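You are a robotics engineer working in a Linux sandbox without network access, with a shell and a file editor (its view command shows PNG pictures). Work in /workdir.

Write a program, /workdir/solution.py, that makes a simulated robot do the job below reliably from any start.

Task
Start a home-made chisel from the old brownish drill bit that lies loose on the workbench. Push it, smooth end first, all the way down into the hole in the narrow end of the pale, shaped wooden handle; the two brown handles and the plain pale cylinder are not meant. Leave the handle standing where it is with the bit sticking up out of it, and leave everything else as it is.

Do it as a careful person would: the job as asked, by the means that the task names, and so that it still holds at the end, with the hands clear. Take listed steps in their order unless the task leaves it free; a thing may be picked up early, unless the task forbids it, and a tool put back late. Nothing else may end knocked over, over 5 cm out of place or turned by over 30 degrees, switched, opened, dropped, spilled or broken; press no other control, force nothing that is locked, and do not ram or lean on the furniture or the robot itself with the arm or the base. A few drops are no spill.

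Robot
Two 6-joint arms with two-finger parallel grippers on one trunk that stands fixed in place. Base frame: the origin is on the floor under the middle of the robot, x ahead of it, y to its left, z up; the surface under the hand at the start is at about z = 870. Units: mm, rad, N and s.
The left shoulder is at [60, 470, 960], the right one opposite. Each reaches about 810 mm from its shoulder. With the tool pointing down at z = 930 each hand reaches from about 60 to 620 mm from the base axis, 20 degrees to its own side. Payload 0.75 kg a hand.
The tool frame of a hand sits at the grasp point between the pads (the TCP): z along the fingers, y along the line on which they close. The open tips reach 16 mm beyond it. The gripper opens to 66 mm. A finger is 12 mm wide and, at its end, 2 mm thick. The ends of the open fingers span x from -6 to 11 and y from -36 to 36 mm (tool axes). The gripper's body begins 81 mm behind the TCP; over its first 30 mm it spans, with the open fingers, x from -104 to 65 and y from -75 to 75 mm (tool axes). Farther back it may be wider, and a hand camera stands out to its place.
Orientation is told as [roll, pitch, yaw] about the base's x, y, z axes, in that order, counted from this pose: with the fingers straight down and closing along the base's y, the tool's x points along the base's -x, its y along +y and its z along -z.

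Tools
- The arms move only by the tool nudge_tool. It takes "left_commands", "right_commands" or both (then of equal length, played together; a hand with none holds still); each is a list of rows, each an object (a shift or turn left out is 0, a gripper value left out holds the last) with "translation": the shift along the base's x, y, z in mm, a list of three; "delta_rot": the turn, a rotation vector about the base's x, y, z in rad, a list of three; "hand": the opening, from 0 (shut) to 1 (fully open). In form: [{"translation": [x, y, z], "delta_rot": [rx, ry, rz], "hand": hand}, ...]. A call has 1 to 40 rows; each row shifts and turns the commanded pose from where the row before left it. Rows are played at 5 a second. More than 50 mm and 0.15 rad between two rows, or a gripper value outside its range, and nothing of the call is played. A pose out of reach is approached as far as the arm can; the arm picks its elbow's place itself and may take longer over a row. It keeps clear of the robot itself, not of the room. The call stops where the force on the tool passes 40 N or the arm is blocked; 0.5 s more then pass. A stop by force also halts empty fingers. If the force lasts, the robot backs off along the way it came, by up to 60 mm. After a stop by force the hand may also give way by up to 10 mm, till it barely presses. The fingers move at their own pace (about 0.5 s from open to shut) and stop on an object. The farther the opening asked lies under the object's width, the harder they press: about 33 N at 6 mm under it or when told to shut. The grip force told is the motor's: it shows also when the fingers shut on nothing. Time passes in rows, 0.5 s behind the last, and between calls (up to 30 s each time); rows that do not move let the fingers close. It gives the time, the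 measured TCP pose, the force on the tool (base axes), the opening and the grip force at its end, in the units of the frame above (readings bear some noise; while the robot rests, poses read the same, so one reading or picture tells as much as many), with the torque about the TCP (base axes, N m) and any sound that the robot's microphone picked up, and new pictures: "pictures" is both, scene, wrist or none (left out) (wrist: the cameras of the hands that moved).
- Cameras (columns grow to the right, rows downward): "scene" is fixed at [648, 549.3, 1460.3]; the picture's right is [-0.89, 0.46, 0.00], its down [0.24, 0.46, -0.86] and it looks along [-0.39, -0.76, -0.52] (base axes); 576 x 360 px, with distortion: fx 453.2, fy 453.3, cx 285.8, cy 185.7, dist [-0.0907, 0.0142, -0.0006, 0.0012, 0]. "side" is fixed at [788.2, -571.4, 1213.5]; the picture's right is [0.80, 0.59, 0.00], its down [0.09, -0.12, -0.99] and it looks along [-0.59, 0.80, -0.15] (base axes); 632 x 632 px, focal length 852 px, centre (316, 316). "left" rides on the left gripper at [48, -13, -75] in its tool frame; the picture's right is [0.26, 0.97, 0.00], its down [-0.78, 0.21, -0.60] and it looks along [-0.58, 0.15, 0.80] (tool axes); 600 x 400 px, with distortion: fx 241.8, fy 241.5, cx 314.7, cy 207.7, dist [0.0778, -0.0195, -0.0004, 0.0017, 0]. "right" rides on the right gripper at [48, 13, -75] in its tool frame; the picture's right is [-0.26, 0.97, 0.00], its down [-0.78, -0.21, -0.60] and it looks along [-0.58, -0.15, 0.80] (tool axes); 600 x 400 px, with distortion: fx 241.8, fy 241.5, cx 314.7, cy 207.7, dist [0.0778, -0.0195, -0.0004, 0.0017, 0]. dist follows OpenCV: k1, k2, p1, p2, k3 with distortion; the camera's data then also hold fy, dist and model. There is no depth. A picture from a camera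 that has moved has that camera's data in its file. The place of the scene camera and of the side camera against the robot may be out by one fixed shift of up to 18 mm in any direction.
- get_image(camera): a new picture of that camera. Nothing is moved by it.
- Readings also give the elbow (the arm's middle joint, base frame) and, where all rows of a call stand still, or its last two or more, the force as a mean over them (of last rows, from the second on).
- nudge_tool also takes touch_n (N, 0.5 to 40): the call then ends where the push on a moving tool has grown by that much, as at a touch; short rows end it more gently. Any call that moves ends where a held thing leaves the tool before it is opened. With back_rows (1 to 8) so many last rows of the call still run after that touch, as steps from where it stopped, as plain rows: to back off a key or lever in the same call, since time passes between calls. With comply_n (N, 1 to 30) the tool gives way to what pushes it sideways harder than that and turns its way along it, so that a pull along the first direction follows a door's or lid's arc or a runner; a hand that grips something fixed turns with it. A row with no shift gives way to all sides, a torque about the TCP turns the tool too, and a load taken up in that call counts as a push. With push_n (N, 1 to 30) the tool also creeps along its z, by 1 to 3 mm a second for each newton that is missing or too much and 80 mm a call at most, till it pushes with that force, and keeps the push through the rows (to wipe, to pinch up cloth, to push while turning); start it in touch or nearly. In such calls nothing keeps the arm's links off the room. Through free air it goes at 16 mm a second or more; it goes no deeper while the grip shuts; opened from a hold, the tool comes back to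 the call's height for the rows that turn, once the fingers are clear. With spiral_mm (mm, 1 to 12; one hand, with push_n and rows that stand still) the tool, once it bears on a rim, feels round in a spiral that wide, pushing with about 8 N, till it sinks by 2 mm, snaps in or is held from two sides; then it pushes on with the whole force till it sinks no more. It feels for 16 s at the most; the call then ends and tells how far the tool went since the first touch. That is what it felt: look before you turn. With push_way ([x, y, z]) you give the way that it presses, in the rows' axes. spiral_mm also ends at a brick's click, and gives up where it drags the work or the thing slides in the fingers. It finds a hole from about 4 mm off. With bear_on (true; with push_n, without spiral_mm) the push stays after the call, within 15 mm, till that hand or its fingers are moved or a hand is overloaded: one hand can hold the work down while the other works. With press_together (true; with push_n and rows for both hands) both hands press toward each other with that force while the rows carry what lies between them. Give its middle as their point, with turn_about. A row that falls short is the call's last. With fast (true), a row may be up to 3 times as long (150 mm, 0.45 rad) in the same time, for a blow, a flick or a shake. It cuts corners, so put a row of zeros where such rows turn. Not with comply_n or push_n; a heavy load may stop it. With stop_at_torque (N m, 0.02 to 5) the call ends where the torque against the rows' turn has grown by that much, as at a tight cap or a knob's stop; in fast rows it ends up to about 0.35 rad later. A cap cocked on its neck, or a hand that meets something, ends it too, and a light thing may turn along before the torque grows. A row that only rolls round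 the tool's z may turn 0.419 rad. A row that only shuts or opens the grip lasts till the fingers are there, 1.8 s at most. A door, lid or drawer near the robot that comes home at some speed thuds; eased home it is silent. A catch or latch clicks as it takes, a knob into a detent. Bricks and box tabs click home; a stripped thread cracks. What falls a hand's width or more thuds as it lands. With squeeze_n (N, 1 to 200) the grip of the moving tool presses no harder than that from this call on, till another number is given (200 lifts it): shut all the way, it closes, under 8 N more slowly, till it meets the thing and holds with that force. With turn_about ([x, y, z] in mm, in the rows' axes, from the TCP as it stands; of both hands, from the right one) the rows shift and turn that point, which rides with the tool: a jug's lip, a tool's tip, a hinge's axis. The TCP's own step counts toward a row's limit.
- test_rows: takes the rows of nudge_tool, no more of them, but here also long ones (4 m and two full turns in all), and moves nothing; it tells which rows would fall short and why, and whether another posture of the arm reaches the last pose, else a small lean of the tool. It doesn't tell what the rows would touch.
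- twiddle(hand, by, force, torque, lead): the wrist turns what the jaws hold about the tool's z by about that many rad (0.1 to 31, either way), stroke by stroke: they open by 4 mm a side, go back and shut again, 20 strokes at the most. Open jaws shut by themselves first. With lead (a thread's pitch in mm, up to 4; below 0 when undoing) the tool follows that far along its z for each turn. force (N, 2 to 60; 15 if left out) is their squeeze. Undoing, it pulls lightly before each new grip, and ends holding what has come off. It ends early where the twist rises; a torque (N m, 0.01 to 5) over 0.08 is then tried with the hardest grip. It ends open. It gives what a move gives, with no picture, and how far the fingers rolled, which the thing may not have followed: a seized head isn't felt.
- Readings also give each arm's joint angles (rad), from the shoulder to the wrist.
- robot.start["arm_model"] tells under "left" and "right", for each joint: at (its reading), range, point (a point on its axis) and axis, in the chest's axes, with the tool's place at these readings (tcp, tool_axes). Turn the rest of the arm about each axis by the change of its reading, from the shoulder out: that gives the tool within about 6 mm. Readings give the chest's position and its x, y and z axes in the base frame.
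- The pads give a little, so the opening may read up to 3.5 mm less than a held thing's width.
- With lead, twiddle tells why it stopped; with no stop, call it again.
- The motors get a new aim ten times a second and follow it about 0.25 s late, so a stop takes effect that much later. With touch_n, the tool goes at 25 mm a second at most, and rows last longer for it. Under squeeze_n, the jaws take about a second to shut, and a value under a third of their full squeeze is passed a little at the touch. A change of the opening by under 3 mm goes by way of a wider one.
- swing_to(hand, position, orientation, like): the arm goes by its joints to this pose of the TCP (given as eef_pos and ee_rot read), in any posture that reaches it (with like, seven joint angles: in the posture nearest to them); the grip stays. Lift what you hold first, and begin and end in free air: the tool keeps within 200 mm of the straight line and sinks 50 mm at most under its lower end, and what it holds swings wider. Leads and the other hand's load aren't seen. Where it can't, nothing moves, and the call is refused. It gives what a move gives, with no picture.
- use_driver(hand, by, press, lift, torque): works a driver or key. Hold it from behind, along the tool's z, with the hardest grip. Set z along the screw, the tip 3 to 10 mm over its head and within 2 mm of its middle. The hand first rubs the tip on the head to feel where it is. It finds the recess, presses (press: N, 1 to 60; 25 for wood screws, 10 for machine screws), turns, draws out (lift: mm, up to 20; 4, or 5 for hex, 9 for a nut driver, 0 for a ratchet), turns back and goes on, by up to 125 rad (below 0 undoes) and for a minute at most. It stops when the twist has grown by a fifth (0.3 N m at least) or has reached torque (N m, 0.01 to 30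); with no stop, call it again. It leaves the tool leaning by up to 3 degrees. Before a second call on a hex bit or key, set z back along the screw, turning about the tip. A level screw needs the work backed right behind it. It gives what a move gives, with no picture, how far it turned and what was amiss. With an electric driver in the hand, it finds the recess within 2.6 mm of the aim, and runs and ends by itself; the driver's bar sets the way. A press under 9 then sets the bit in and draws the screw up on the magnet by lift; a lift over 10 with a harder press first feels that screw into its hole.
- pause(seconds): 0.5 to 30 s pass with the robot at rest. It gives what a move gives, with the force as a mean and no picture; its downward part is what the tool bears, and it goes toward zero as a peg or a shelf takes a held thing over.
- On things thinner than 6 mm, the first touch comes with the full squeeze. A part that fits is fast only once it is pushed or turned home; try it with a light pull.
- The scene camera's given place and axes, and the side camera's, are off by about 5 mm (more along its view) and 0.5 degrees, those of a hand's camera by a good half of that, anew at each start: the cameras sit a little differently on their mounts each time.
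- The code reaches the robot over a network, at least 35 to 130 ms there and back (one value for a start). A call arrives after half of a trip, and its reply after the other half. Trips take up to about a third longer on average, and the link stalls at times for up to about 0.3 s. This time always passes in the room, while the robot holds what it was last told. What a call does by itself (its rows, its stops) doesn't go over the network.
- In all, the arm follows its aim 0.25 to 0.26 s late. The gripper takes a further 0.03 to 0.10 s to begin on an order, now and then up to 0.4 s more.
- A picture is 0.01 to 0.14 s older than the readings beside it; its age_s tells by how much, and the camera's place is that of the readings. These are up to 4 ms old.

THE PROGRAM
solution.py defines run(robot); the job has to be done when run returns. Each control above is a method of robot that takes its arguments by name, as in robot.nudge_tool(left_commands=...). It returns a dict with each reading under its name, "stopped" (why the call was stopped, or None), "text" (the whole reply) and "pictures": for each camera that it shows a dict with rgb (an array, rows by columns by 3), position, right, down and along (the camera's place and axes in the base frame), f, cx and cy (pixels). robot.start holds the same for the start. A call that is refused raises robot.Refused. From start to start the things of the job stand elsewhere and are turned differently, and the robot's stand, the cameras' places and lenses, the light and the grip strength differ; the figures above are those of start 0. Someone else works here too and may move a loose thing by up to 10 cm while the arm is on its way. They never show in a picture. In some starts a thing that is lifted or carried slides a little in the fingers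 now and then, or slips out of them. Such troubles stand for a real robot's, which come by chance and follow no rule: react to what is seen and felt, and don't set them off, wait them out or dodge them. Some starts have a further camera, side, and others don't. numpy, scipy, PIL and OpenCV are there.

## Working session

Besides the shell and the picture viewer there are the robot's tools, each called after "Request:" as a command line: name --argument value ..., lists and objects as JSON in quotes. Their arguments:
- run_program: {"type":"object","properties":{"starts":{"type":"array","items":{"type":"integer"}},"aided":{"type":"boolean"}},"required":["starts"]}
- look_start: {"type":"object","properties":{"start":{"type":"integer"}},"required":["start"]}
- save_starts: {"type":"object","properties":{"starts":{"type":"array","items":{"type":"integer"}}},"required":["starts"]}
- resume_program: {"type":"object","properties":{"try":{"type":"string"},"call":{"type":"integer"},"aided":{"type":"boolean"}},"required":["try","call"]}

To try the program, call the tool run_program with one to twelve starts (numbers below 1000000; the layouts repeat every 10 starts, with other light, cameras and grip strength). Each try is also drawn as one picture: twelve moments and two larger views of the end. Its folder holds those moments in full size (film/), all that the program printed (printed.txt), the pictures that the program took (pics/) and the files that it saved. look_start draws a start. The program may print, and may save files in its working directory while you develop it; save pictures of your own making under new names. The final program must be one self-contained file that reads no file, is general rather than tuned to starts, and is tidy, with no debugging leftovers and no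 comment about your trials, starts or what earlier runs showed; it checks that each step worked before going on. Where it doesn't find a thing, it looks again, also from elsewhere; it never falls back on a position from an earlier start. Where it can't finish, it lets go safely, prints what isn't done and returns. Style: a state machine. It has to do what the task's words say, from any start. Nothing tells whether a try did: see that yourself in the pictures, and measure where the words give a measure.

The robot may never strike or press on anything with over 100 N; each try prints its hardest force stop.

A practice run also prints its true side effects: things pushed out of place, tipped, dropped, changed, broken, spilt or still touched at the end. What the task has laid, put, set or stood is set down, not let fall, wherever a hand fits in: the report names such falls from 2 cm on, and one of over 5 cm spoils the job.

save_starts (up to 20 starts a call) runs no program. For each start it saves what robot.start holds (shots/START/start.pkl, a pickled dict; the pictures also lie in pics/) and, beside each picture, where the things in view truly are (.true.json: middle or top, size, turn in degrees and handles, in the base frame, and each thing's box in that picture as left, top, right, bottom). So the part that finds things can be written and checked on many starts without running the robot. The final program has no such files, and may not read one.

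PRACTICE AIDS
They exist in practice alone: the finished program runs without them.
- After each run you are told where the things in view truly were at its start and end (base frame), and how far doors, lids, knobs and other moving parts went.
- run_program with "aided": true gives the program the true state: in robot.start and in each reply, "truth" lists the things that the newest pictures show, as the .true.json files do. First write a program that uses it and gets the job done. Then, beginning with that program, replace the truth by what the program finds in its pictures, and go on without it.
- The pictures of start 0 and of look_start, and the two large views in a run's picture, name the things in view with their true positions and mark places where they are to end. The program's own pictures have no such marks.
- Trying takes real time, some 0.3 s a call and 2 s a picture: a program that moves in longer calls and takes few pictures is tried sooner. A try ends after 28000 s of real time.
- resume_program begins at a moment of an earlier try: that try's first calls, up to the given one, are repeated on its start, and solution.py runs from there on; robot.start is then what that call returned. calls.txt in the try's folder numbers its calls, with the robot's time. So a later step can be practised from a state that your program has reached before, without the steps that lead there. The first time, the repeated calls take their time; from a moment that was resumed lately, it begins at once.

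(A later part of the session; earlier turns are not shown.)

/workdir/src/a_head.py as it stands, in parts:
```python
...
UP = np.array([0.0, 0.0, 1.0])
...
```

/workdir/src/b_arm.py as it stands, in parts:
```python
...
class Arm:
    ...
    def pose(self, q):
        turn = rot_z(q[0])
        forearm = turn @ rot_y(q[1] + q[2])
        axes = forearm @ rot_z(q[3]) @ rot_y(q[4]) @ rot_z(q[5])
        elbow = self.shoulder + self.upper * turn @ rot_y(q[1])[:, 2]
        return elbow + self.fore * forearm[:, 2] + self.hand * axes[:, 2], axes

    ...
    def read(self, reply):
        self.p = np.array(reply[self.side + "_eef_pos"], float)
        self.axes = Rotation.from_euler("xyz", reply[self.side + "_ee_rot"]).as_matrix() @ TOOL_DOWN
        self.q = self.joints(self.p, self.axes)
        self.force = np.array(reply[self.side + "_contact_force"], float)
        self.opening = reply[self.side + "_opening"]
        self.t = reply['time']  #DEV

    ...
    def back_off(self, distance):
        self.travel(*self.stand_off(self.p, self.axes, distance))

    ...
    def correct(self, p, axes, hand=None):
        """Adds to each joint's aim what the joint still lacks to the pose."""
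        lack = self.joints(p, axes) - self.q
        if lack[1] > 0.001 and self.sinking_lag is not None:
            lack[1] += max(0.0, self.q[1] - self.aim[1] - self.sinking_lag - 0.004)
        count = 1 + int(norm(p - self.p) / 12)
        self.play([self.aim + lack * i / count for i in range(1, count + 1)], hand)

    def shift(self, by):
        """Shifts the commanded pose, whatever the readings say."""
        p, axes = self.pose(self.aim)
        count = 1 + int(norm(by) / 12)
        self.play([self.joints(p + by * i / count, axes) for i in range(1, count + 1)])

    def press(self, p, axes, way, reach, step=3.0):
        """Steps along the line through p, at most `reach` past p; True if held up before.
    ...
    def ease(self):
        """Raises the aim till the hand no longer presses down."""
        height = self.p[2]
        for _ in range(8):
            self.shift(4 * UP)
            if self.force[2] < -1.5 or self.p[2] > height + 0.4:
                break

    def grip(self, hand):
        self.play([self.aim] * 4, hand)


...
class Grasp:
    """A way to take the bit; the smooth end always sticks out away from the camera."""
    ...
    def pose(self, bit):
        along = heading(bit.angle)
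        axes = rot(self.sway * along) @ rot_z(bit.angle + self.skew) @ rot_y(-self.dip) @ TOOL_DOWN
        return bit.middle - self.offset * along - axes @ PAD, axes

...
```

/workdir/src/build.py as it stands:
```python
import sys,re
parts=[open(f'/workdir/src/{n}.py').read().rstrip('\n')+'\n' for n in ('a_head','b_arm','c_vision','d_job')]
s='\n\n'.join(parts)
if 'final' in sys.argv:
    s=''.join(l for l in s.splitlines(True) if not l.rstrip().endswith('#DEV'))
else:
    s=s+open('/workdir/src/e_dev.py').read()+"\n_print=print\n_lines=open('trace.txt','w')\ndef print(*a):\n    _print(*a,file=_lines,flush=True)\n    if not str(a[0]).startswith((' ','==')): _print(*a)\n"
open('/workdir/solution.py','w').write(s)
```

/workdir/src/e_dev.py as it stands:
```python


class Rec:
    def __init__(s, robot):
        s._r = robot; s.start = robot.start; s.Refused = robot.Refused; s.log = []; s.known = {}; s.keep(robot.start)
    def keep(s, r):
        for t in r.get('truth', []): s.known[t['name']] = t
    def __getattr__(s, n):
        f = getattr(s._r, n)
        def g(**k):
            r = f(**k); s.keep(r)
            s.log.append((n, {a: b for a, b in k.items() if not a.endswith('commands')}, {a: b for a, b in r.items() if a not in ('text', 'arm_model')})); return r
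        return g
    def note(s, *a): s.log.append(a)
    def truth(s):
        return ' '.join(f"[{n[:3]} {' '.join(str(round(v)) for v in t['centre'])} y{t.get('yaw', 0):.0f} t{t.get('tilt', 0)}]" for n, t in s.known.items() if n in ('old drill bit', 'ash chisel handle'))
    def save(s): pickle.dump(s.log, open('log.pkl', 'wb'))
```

View /workdir/view/a.png

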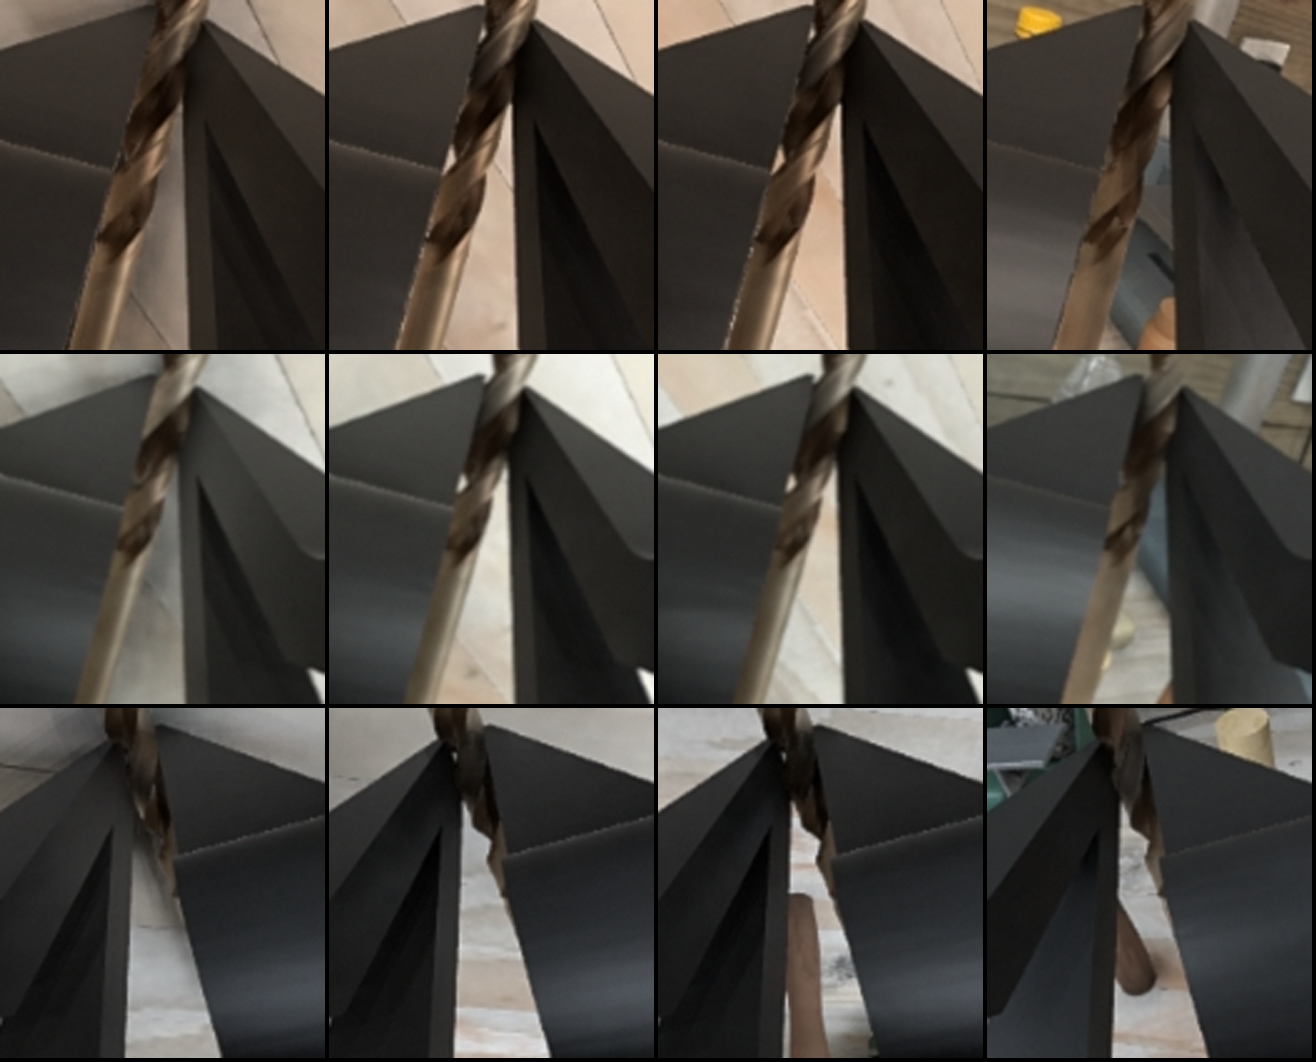

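```bash
cd /workdir; grep -n -E ' (39|82|84)\.[0-9] s' runs/016_start3/calls.txt; grep gripped runs/017*/trace.txt | cut -c1-120; cp solution.py /tmp/sol_keep.py; cat > solution.py <<'E'
import numpy as np, cv2
def run(robot):
    ims=[]
    def snap(r):
        p=robot.get_image(camera='left')['pictures']['left']
        ims.append(cv2.resize(p['rgb'][120:290,250:380,::-1],None,fx=1.8,fy=1.8,interpolation=cv2.INTER_CUBIC))
        print(r['time'],r['left_eef_pos'],r['left_opening'],r['left_finger_force'],[t['centre'] for t in r.get('truth',[]) if t['name']=='old drill bit'])
    snap(robot.pause(seconds=1))
    for dz in (8,8,10,20,30):
        snap(robot.nudge_tool(left_commands=[{'translation':[0,0,dz]}]))
    cv2.imwrite('strip.png',np.hstack(ims))
E
```

```text
28:28 39.2 s nudge_tool
60:60 82.6 s nudge_tool
61:61 84.4 s nudge_tool
runs/017_start13/trace.txt:   gripped 6.4 [-1.3  0.2 -2.3] [old 372 86 874 y47 t7] [ash 555 -50 940 y-90 t0]
runs/017_start17/trace.txt:   gripped 6.6 [-2.  -0.9  0.1] [old 361 2 874 y25 t6] [ash 605 -50 940 y-90 t0]
runs/017_start3/trace.txt:   gripped 6.2 [-7.1 -2.7 -2.2] [old 370 87 874 y46 t5] [ash 555 -50 940 y-90 t0]
```

Request:
resume_program --try "runs/016_start3" --call 60 --aided true

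```text
start 3: the program ran to its end; ended at 88 s after 12 calls; force stops 0; side effects: none; picture: runs/018_start3/film.png
truly, at the start (base frame, mm): old drill bit middle [371.0, 87.0, 874.0], turned 47.0 degrees; ash chisel handle bore top [555.0, -50.0, 970.0], turned -90.0 degrees; cherry chisel handle middle [560.0, -130.0, 940.0], turned -90.0 degrees; ash chisel handle middle [555.0, -50.0, 940.0], turned -90.0 degrees; walnut chisel handle middle [560.0, 30.0, 940.0], turned -90.0 degrees; copper ferrule middle [540.0, 170.0, 877.0], turned -90.0 degrees; brass ferrule middle [545.0, 120.0, 877.0], turned -90.0 degrees; thick drill bit middle [565.0, 288.0, 939.0], turned 124.0 degrees; boring jig thumbscrew middle [581.0, -310.0, 1004.0], turned to 0.0 degrees (shut 0.0, open 900.0); right eye shield middle [671.0, 115.0, 1099.0], turned to -0.0 degrees (shut 0.0, open 70.0); medium drill bit middle [565.0, 330.0, 936.0], turned 93.0 degrees; thin drill bit middle [565.0, 372.0, 927.0], turned -84.0 degrees; spare handle blank middle [670.0, -50.0, 940.0], turned -90.0 degrees
truly, at the end (base frame, mm): old drill bit middle [338.0, 65.0, 874.0], turned 39.0 degrees; ash chisel handle bore top [555.0, -50.0, 970.0], turned -90.0 degrees; walnut chisel handle middle [560.0, 30.0, 940.0], turned -90.0 degrees; brass ferrule middle [545.0, 120.0, 877.0], turned -90.0 degrees; ash chisel handle middle [555.0, -50.0, 940.0], turned -90.0 degrees; copper ferrule middle [540.0, 170.0, 877.0], turned -90.0 degrees; cherry chisel handle middle [560.0, -130.0, 940.0], turned -90.0 degrees; thick drill bit middle [565.0, 288.0, 939.0], turned 124.0 degrees; boring jig thumbscrew middle [581.0, -310.0, 1004.0], turned to 0.0 degrees (shut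 0.0, open 900.0); spare handle blank middle [670.0, -50.0, 940.0], turned -90.0 degrees; medium drill bit middle [565.0, 330.0, 936.0], turned 93.0 degrees; drill bit block middle [565.0, 330.0, 888.0], turned -90.0 degrees; right eye shield middle [671.0, 115.0, 1099.0], turned to -0.0 degrees (shut 0.0, open 70.0); foam wax pad middle [680.0, -135.0, 883.0]; boring jig shoe middle [636.0, -310.0, 1004.0], slid to 0.0 (shut 0.0, open 5.0); drill press chuck middle [660.0, -310.0, 1293.0], turned to 0.0 degrees (shut 0.0, open 360.0)
truly, parts that move: boring jig thumbscrew turns from 0 (shut) to 900 (open) degrees: 0 at the start, 0 to 0 on the way, 0 at the end; right eye shield turns from 0 (shut) to 70 (open) degrees: -0 at the start, -0 to -0 on the way, -0 at the end; boring jig shoe slides from 0 (shut) to 5 (open) mm: 0 at the start, 0 to 0 on the way, 0 at the end; drill press chuck turns from 0 (shut) to 360 (open) degrees: 0 at the start, 0 to 0 on the way, 0 at the end; drill press switch turns from -15 (shut) to 15 (open) degrees: -15 at the start, -15 to -15 on the way, -15 at the end; drill press quill slides from 0 (shut) to 86 (open) mm: -0 at the start, -0 to -0 on the way, -0 at the end; grinder switch turns from -15 (shut) to 15 (open) degrees: -15 at the start, -15 to -15 on the way, -15 at the end; left eye shield turns from 0 (shut) to 70 (open) degrees: -0 at the start, -0 to -0 on the way, -0 at the end
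83.5 [336.5, 36.7, 883.7] 0.0 23.2 [[338.0, 65.0, 874.0]]
84.3 [335.3, 37.5, 885.5] 0.0 22.5 [[338.0, 65.0, 874.0]]
85.2 [334.6, 37.5, 889.5] 0.0 22.7 [[338.0, 65.0, 874.0]]
86.0 [334.0, 38.0, 894.1] 0.0 22.6 [[338.0, 65.0, 874.0]]
86.8 [333.9, 38.3, 907.2] 0.0 22.9 [[338.0, 65.0, 874.0]]
87.7 [335.0, 36.5, 937.7] 0.0 22.8 [[338.0, 65.0, 874.0]]
```

```bash
cd /workdir/src; grep -h 'grasp' ../runs/015_start7/trace.txt | head -3; python3 build.py; cat >> ../solution.py <<'E'

class Test(Job):
    plan=[-15,-7,0,8,16,24,32]
    def choose_grasp(self):
        self.grasp=Grasp(self.arms[0],math.radians(self.plan[0]),0,0,20); self.holder,self.watcher=self.arms; return True
    def pick(self):
        self.visits.clear()
        h=self.holder; p, axes = self.grasp.pose(self.bit)
        h.correct(p - 16 * axes[:, 2], axes, hand=0.38)
        h.press(p, axes, axes[:, 2], reach=20); z0=h.p[2]; f0=h.force[2]
        h.ease(); out=[]
        for k in range(14):
            z=h.p[2]; h.grip(0.0); r=self.robot.pause(seconds=2.5); h.read(r)
            out.append(f'{z-z0:.1f}/{h.p[2]-z0:.1f}:{h.opening}')
            ok=h.opening>4
            h.grip(0.25)
            if not ok: break
            z=h.p[2]
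            for _ in range(10):
                h.shift(1.5*UP)
                if h.p[2]>z+0.4: break
        print(f'dip {self.plan.pop(0)} z0 {z0} f {f0}',*out)
        h.grip(0.5); h.back_off(60)
        return self.approach if self.plan else None
Job=Test
E
```

```text
   grasp 0.2 right 0 0 0 20
   grasp -1.7 right 0 0 0 20
   grasp -1.9 right 0 0 0 20
```

Request:
run_program --starts '[3,13]' --aided true

```text
start 3: the program ran to its end; ended at 485 s after 390 calls; force stops 0; side effects: none; picture: runs/019_start3/film.png
truly, at the start (base frame, mm): old drill bit middle [371.0, 87.0, 874.0], turned 47.0 degrees; ash chisel handle bore top [555.0, -50.0, 970.0], turned -90.0 degrees; cherry chisel handle middle [560.0, -130.0, 940.0], turned -90.0 degrees; ash chisel handle middle [555.0, -50.0, 940.0], turned -90.0 degrees; walnut chisel handle middle [560.0, 30.0, 940.0], turned -90.0 degrees; copper ferrule middle [540.0, 170.0, 877.0], turned -90.0 degrees; brass ferrule middle [545.0, 120.0, 877.0], turned -90.0 degrees; thick drill bit middle [565.0, 288.0, 939.0], turned 124.0 degrees; boring jig thumbscrew middle [581.0, -310.0, 1004.0], turned to 0.0 degrees (shut 0.0, open 900.0); right eye shield middle [671.0, 115.0, 1099.0], turned to -0.0 degrees (shut 0.0, open 70.0); medium drill bit middle [565.0, 330.0, 936.0], turned 93.0 degrees; thin drill bit middle [565.0, 372.0, 927.0], turned -84.0 degrees; spare handle blank middle [670.0, -50.0, 940.0], turned -90.0 degrees
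truly, at the end (base frame, mm): old drill bit middle [379.0, 84.0, 874.0], turned 45.0 degrees; ash chisel handle bore top [555.0, -50.0, 970.0], turned -90.0 degrees; walnut chisel handle middle [560.0, 30.0, 940.0], turned -90.0 degrees; brass ferrule middle [545.0, 120.0, 877.0], turned -90.0 degrees; copper ferrule middle [540.0, 170.0, 877.0], turned -90.0 degrees; ash chisel handle middle [555.0, -50.0, 940.0], turned -90.0 degrees; cherry chisel handle middle [560.0, -130.0, 940.0], turned -90.0 degrees; thick drill bit middle [565.0, 288.0, 939.0], turned 124.0 degrees; spare handle blank middle [670.0, -50.0, 940.0], turned -90.0 degrees; boring jig thumbscrew middle [581.0, -310.0, 1004.0], turned to 0.0 degrees (shut 0.0, open 900.0); medium drill bit middle [565.0, 330.0, 936.0], turned 93.0 degrees; drill bit block middle [565.0, 330.0, 888.0], turned -90.0 degrees; right eye shield middle [671.0, 115.0, 1099.0], turned to -0.0 degrees (shut 0.0, open 70.0); thin drill bit middle [565.0, 372.0, 927.0], turned -84.0 degrees; grinder switch middle [676.0, 250.0, 908.0], turned to -15.0 degrees (shut -15.0, open 15.0); foam wax pad middle [680.0, -135.0, 883.0]
truly, parts that move: boring jig thumbscrew turns from 0 (shut) to 900 (open) degrees: 0 at the start, 0 to 0 on the way, 0 at the end; right eye shield turns from 0 (shut) to 70 (open) degrees: -0 at the start, -0 to -0 on the way, -0 at the end; boring jig shoe slides from 0 (shut) to 5 (open) mm: 0 at the start, 0 to 0 on the way, 0 at the end; drill press chuck turns from 0 (shut) to 360 (open) degrees: 0 at the start, 0 to 0 on the way, 0 at the end; drill press switch turns from -15 (shut) to 15 (open) degrees: -15 at the start, -15 to -15 on the way, -15 at the end; drill press quill slides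 from 0 (shut) to 86 (open) mm: -0 at the start, -0 to -0 on the way, -0 at the end; grinder switch turns from -15 (shut) to 15 (open) degrees: -15 at the start, -15 to -15 on the way, -15 at the end; left eye shield turns from 0 (shut) to 70 (open) degrees: -0 at the start, -0 to -0 on the way, -0 at the end
pick: stopped in row 3 (left hand): the held thing left the tool; the commanded pose is now the measured one
dip -15 z0 883.5 f 20.1 0.5/0.1:6.3 0.9/0.9:6.0 1.2/1.4:6.2 2.3/3.7:6.1 5.0/8.0:0.0
dip -7 z0 884.2 f 18.0 1.5/2.2:5.9 3.1/3.4:6.6 4.1/4.9:5.3 9.6/10.2:0.0
dip 0 z0 884.5 f 14.7 0.6/0.9:6.2 1.1/3.2:6.6 4.0/9.8:0.1
dip 8 z0 886.0 f 14.0 0.5/0.1:6.5 0.8/3.0:6.5 3.4/4.9:6.2 5.8/7.4:0.0
dip 16 z0 887.1 f 15.9 0.5/0.2:6.4 0.8/2.4:6.4 3.1/3.3:6.4 4.7/8.6:0.1
dip 24 z0 888.3 f 16.0 1.4/1.9:5.8 3.2/4.5:6.1 6.8/8.6:0.1
dip 32 z0 888.6 f 15.2 0.6/0.9:6.1 1.3/1.9:6.4 2.6/5.7:6.2 6.4/9.0:0.2

start 13: the program ran to its end; ended at 398 s after 319 calls; force stops 0; side effects: none; picture: runs/019_start13/film.png
truly, at the start (base frame, mm): old drill bit middle [371.0, 87.0, 874.0], turned 47.0 degrees; ash chisel handle bore top [555.0, -50.0, 970.0], turned -90.0 degrees; cherry chisel handle middle [560.0, -130.0, 940.0], turned -90.0 degrees; ash chisel handle middle [555.0, -50.0, 940.0], turned -90.0 degrees; walnut chisel handle middle [560.0, 30.0, 940.0], turned -90.0 degrees; copper ferrule middle [540.0, 170.0, 877.0], turned -90.0 degrees; brass ferrule middle [545.0, 120.0, 877.0], turned -90.0 degrees; thick drill bit middle [565.0, 288.0, 939.0], turned 124.0 degrees; boring jig thumbscrew middle [581.0, -310.0, 1004.0], turned to 0.0 degrees (shut 0.0, open 900.0); right eye shield middle [670.0, 115.0, 1099.0], turned to -0.0 degrees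 (shut 0.0, open 70.0); medium drill bit middle [565.0, 330.0, 936.0], turned 93.0 degrees; thin drill bit middle [565.0, 372.0, 927.0], turned -84.0 degrees
truly, at the end (base frame, mm): old drill bit middle [378.0, 92.0, 874.0], turned 41.0 degrees; ash chisel handle bore top [555.0, -50.0, 970.0], turned -90.0 degrees; walnut chisel handle middle [560.0, 30.0, 940.0], turned -90.0 degrees; brass ferrule middle [545.0, 120.0, 877.0], turned -90.0 degrees; copper ferrule middle [540.0, 170.0, 877.0], turned -90.0 degrees; ash chisel handle middle [555.0, -50.0, 940.0], turned -90.0 degrees; cherry chisel handle middle [560.0, -130.0, 940.0], turned -90.0 degrees; thick drill bit middle [565.0, 288.0, 939.0], turned 124.0 degrees; boring jig thumbscrew middle [581.0, -310.0, 1004.0], turned to 0.0 degrees (shut 0.0, open 900.0); spare handle blank middle [670.0, -50.0, 940.0], turned -90.0 degrees; medium drill bit middle [565.0, 330.0, 936.0], turned 93.0 degrees; drill bit block middle [565.0, 330.0, 888.0], turned -90.0 degrees; right eye shield middle [670.0, 115.0, 1099.0], turned to -0.0 degrees (shut 0.0, open 70.0); thin drill bit middle [565.0, 372.0, 927.0], turned -84.0 degrees; grinder switch middle [676.0, 250.0, 908.0], turned to -15.0 degrees (shut -15.0, open 15.0); boring jig shoe middle [637.0, -310.0, 1004.0], slid to 0.0 (shut 0.0, open 5.0)
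truly, parts that move: boring jig thumbscrew turns from 0 (shut) to 900 (open) degrees: 0 at the start, 0 to 0 on the way, 0 at the end; right eye shield turns from 0 (shut) to 70 (open) degrees: -0 at the start, -0 to -0 on the way, -0 at the end; boring jig shoe slides from 0 (shut) to 5 (open) mm: 0 at the start, 0 to 0 on the way, 0 at the end; drill press chuck turns from 0 (shut) to 360 (open) degrees: 0 at the start, 0 to 0 on the way, 0 at the end; grinder switch turns from -15 (shut) to 15 (open) degrees: -15 at the start, -15 to -15 on the way, -15 at the end
dip -15 z0 883.5 f 22.0 0.8/1.0:6.5 2.0/2.2:6.1 3.2/4.2:5.9 5.0/9.4:0.0
dip -7 z0 884.1 f 24.7 0.5/0.2:6.2 1.0/3.2:6.6 5.0/8.7:0.2
dip 0 z0 884.6 f 11.7 0.5/0.3:6.3 1.7/2.8:6.5 4.5/7.8:0.0
dip 8 z0 885.9 f 16.9 1.5/1.8:6.2 2.5/2.8:6.4 5.3/8.7:0.0
dip 16 z0 887.2 f 19.0 0.6/1.8:6.3 2.4/3.7:6.2 5.0/10.3:0.0
dip 24 z0 888.1 f 19.1 0.8/3.0:6.4 3.3/4.5:6.4 5.3/9.5:0.0
dip 32 z0 888.7 f 16.3 0.6/0.7:6.4 2.7/4.0:6.4 4.6/5.6:5.0 6.7/8.6:0.1
```

```bash
cd /workdir; grep -B6 'STOP' runs/019_start3/trace.txt | cut -c1-200; cat > solution.py <<'E'
import numpy as np, cv2
def run(robot):
    ims=[]
    for k in range(8):
        r=robot.get_image(camera='left'); p=r['pictures']['left']
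        ims.append(cv2.resize(p['rgb'][110:290,250:380,::-1],None,fx=2.6,fy=2.6,interpolation=cv2.INTER_CUBIC))
        print(r.get('time'),[(t['centre'],t.get('yaw'),t.get('tilt')) for t in r.get('truth',[]) if t['name']=='old drill bit'])
    cv2.imwrite('strip.png',np.vstack([np.hstack(ims[:4]),np.hstack(ims[4:])]))
E
```

```text
     press 3.1 [-0.4 -0.9  0.3] F [ 6.1 -4.8 10.4] lag [  1.   8. -15.   1.  16.  -9.]
     press 3.3 [-0.3 -0.9  0.2] F [ 9.2 -7.3 13.2] lag [  2.   2. -14.  -1.  16.  -6.]
     press 3.4 [-0.2 -0.9  0.2] F [ 9.  -6.7 16.7] lag [  2. -10.  -3.  -4.   3.   1.]
     press 3.3 [-0.5 -0.7  0.2] F [-8.8 11.4 12.1] lag [  3. -17.  -1.  -6.   1.   1.]
     press 3.3 [-0.4 -0.8  0.2] F [-3.6  5.6 16.7] lag [  3. -25.   1.  -7.  -0.   2.]
     press 3.3 [-0.2 -0.9  0.2] F [-13.   14.   15.3] lag [  3. -30.  -0.  -8.   2.   2.]
   STOP left stopped in row 3 (left hand): the held thing left the tool; the commanded pose is now the measured one [358.5  76.2 892.1] [-5.5  6.5 -1.7] [-0.8  0.8  1.1 -0.3  1.3 -1.5]
```

Request:
resume_program --try "runs/016_start3" --call 60 --aided true

```text
start 3: the program ran to its end; ended at 83 s after 8 calls; force stops 0; side effects: none; picture: runs/020_start3/film.png
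truly, at the start (base frame, mm): old drill bit middle [371.0, 87.0, 874.0], turned 47.0 degrees; ash chisel handle bore top [555.0, -50.0, 970.0], turned -90.0 degrees; cherry chisel handle middle [560.0, -130.0, 940.0], turned -90.0 degrees; ash chisel handle middle [555.0, -50.0, 940.0], turned -90.0 degrees; walnut chisel handle middle [560.0, 30.0, 940.0], turned -90.0 degrees; copper ferrule middle [540.0, 170.0, 877.0], turned -90.0 degrees; brass ferrule middle [545.0, 120.0, 877.0], turned -90.0 degrees; thick drill bit middle [565.0, 288.0, 939.0], turned 124.0 degrees; boring jig thumbscrew middle [581.0, -310.0, 1004.0], turned to 0.0 degrees (shut 0.0, open 900.0); right eye shield middle [671.0, 115.0, 1099.0], turned to -0.0 degrees (shut 0.0, open 70.0); medium drill bit middle [565.0, 330.0, 936.0], turned 93.0 degrees; thin drill bit middle [565.0, 372.0, 927.0], turned -84.0 degrees; spare handle blank middle [670.0, -50.0, 940.0], turned -90.0 degrees
truly, at the end (base frame, mm): old drill bit middle [338.0, 65.0, 874.0], turned 39.0 degrees; ash chisel handle bore top [555.0, -50.0, 970.0], turned -90.0 degrees; brass ferrule middle [545.0, 120.0, 877.0], turned -90.0 degrees; walnut chisel handle middle [560.0, 30.0, 940.0], turned -90.0 degrees; ash chisel handle middle [555.0, -50.0, 940.0], turned -90.0 degrees; copper ferrule middle [540.0, 170.0, 877.0], turned -90.0 degrees; cherry chisel handle middle [560.0, -130.0, 940.0], turned -90.0 degrees; thick drill bit middle [565.0, 288.0, 939.0], turned 124.0 degrees; boring jig thumbscrew middle [581.0, -310.0, 1004.0], turned to 0.0 degrees (shut 0.0, open 900.0); spare handle blank middle [670.0, -50.0, 940.0], turned -90.0 degrees; drill bit block middle [565.0, 330.0, 888.0], turned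 -90.0 degrees; medium drill bit middle [565.0, 330.0, 936.0], turned 93.0 degrees; foam wax pad middle [680.0, -135.0, 883.0]; boring jig shoe middle [636.0, -310.0, 1004.0], slid to 0.0 (shut 0.0, open 5.0); drill press chuck middle [660.0, -310.0, 1293.0], turned to 0.0 degrees (shut 0.0, open 360.0); right eye shield middle [671.0, 115.0, 1099.0], turned to -0.0 degrees (shut 0.0, open 70.0)
truly, parts that move: boring jig thumbscrew turns from 0 (shut) to 900 (open) degrees: 0 at the start, 0 to 0 on the way, 0 at the end; right eye shield turns from 0 (shut) to 70 (open) degrees: -0 at the start, -0 to -0 on the way, -0 at the end; boring jig shoe slides from 0 (shut) to 5 (open) mm: 0 at the start, 0 to 0 on the way, 0 at the end; drill press chuck turns from 0 (shut) to 360 (open) degrees: 0 at the start, 0 to 0 on the way, 0 at the end
None [([338.0, 65.0, 874.0], 39.0, 54)]
None [([338.0, 65.0, 874.0], 39.0, 54)]
None [([338.0, 65.0, 874.0], 39.0, 54)]
None [([338.0, 65.0, 874.0], 39.0, 54)]
None [([338.0, 65.0, 874.0], 39.0, 54)]
None [([338.0, 65.0, 874.0], 39.0, 54)]
None [([338.0, 65.0, 874.0], 39.0, 54)]
None [([338.0, 65.0, 874.0], 39.0, 54)]
```

View /workdir/runs/020_start3/strip.png

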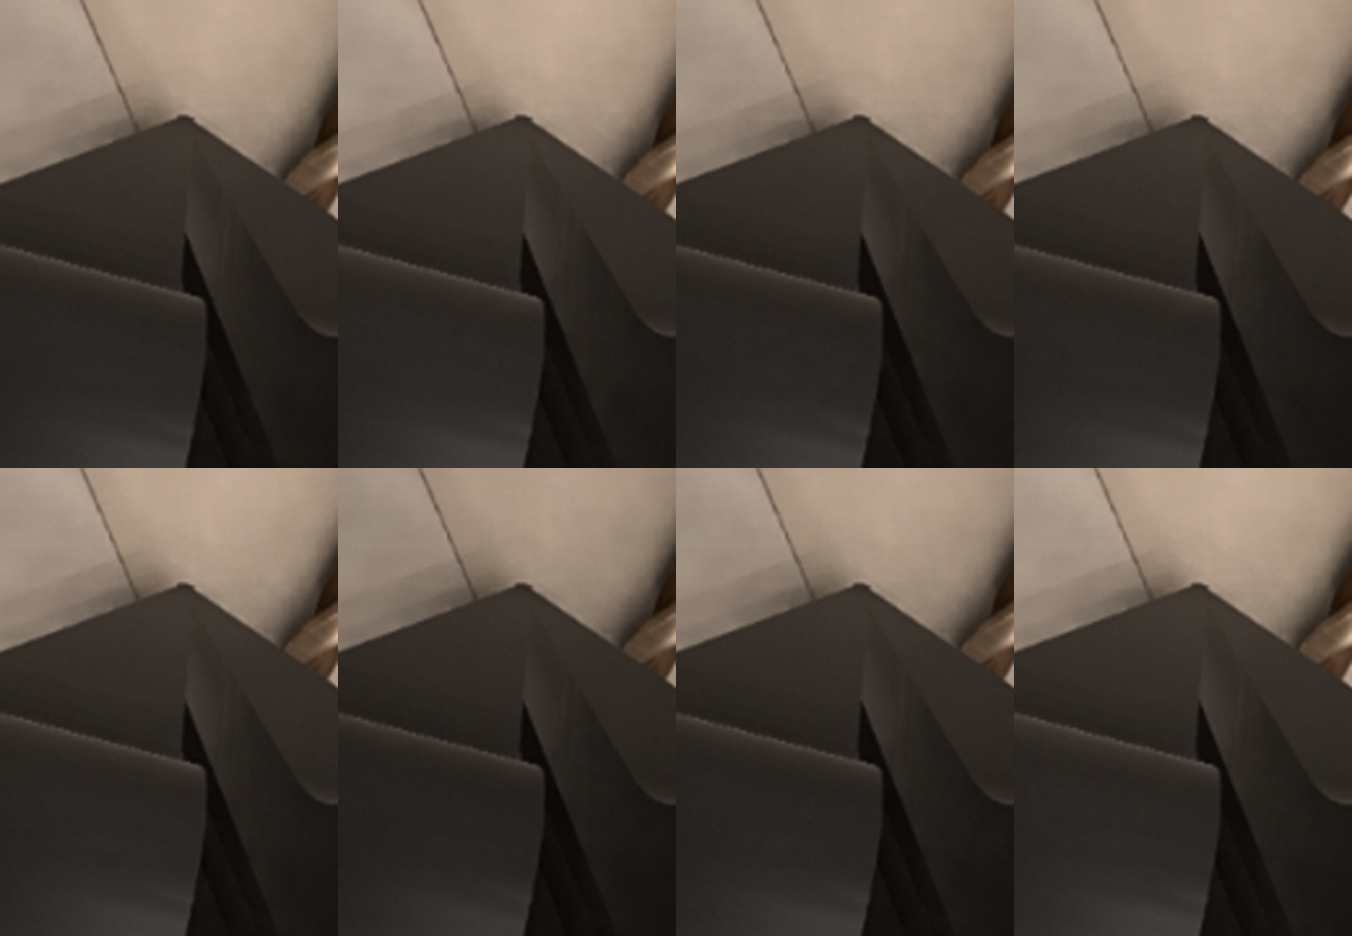

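```bash
cd /workdir/src; python3 build.py
```

```text
(no output)
```

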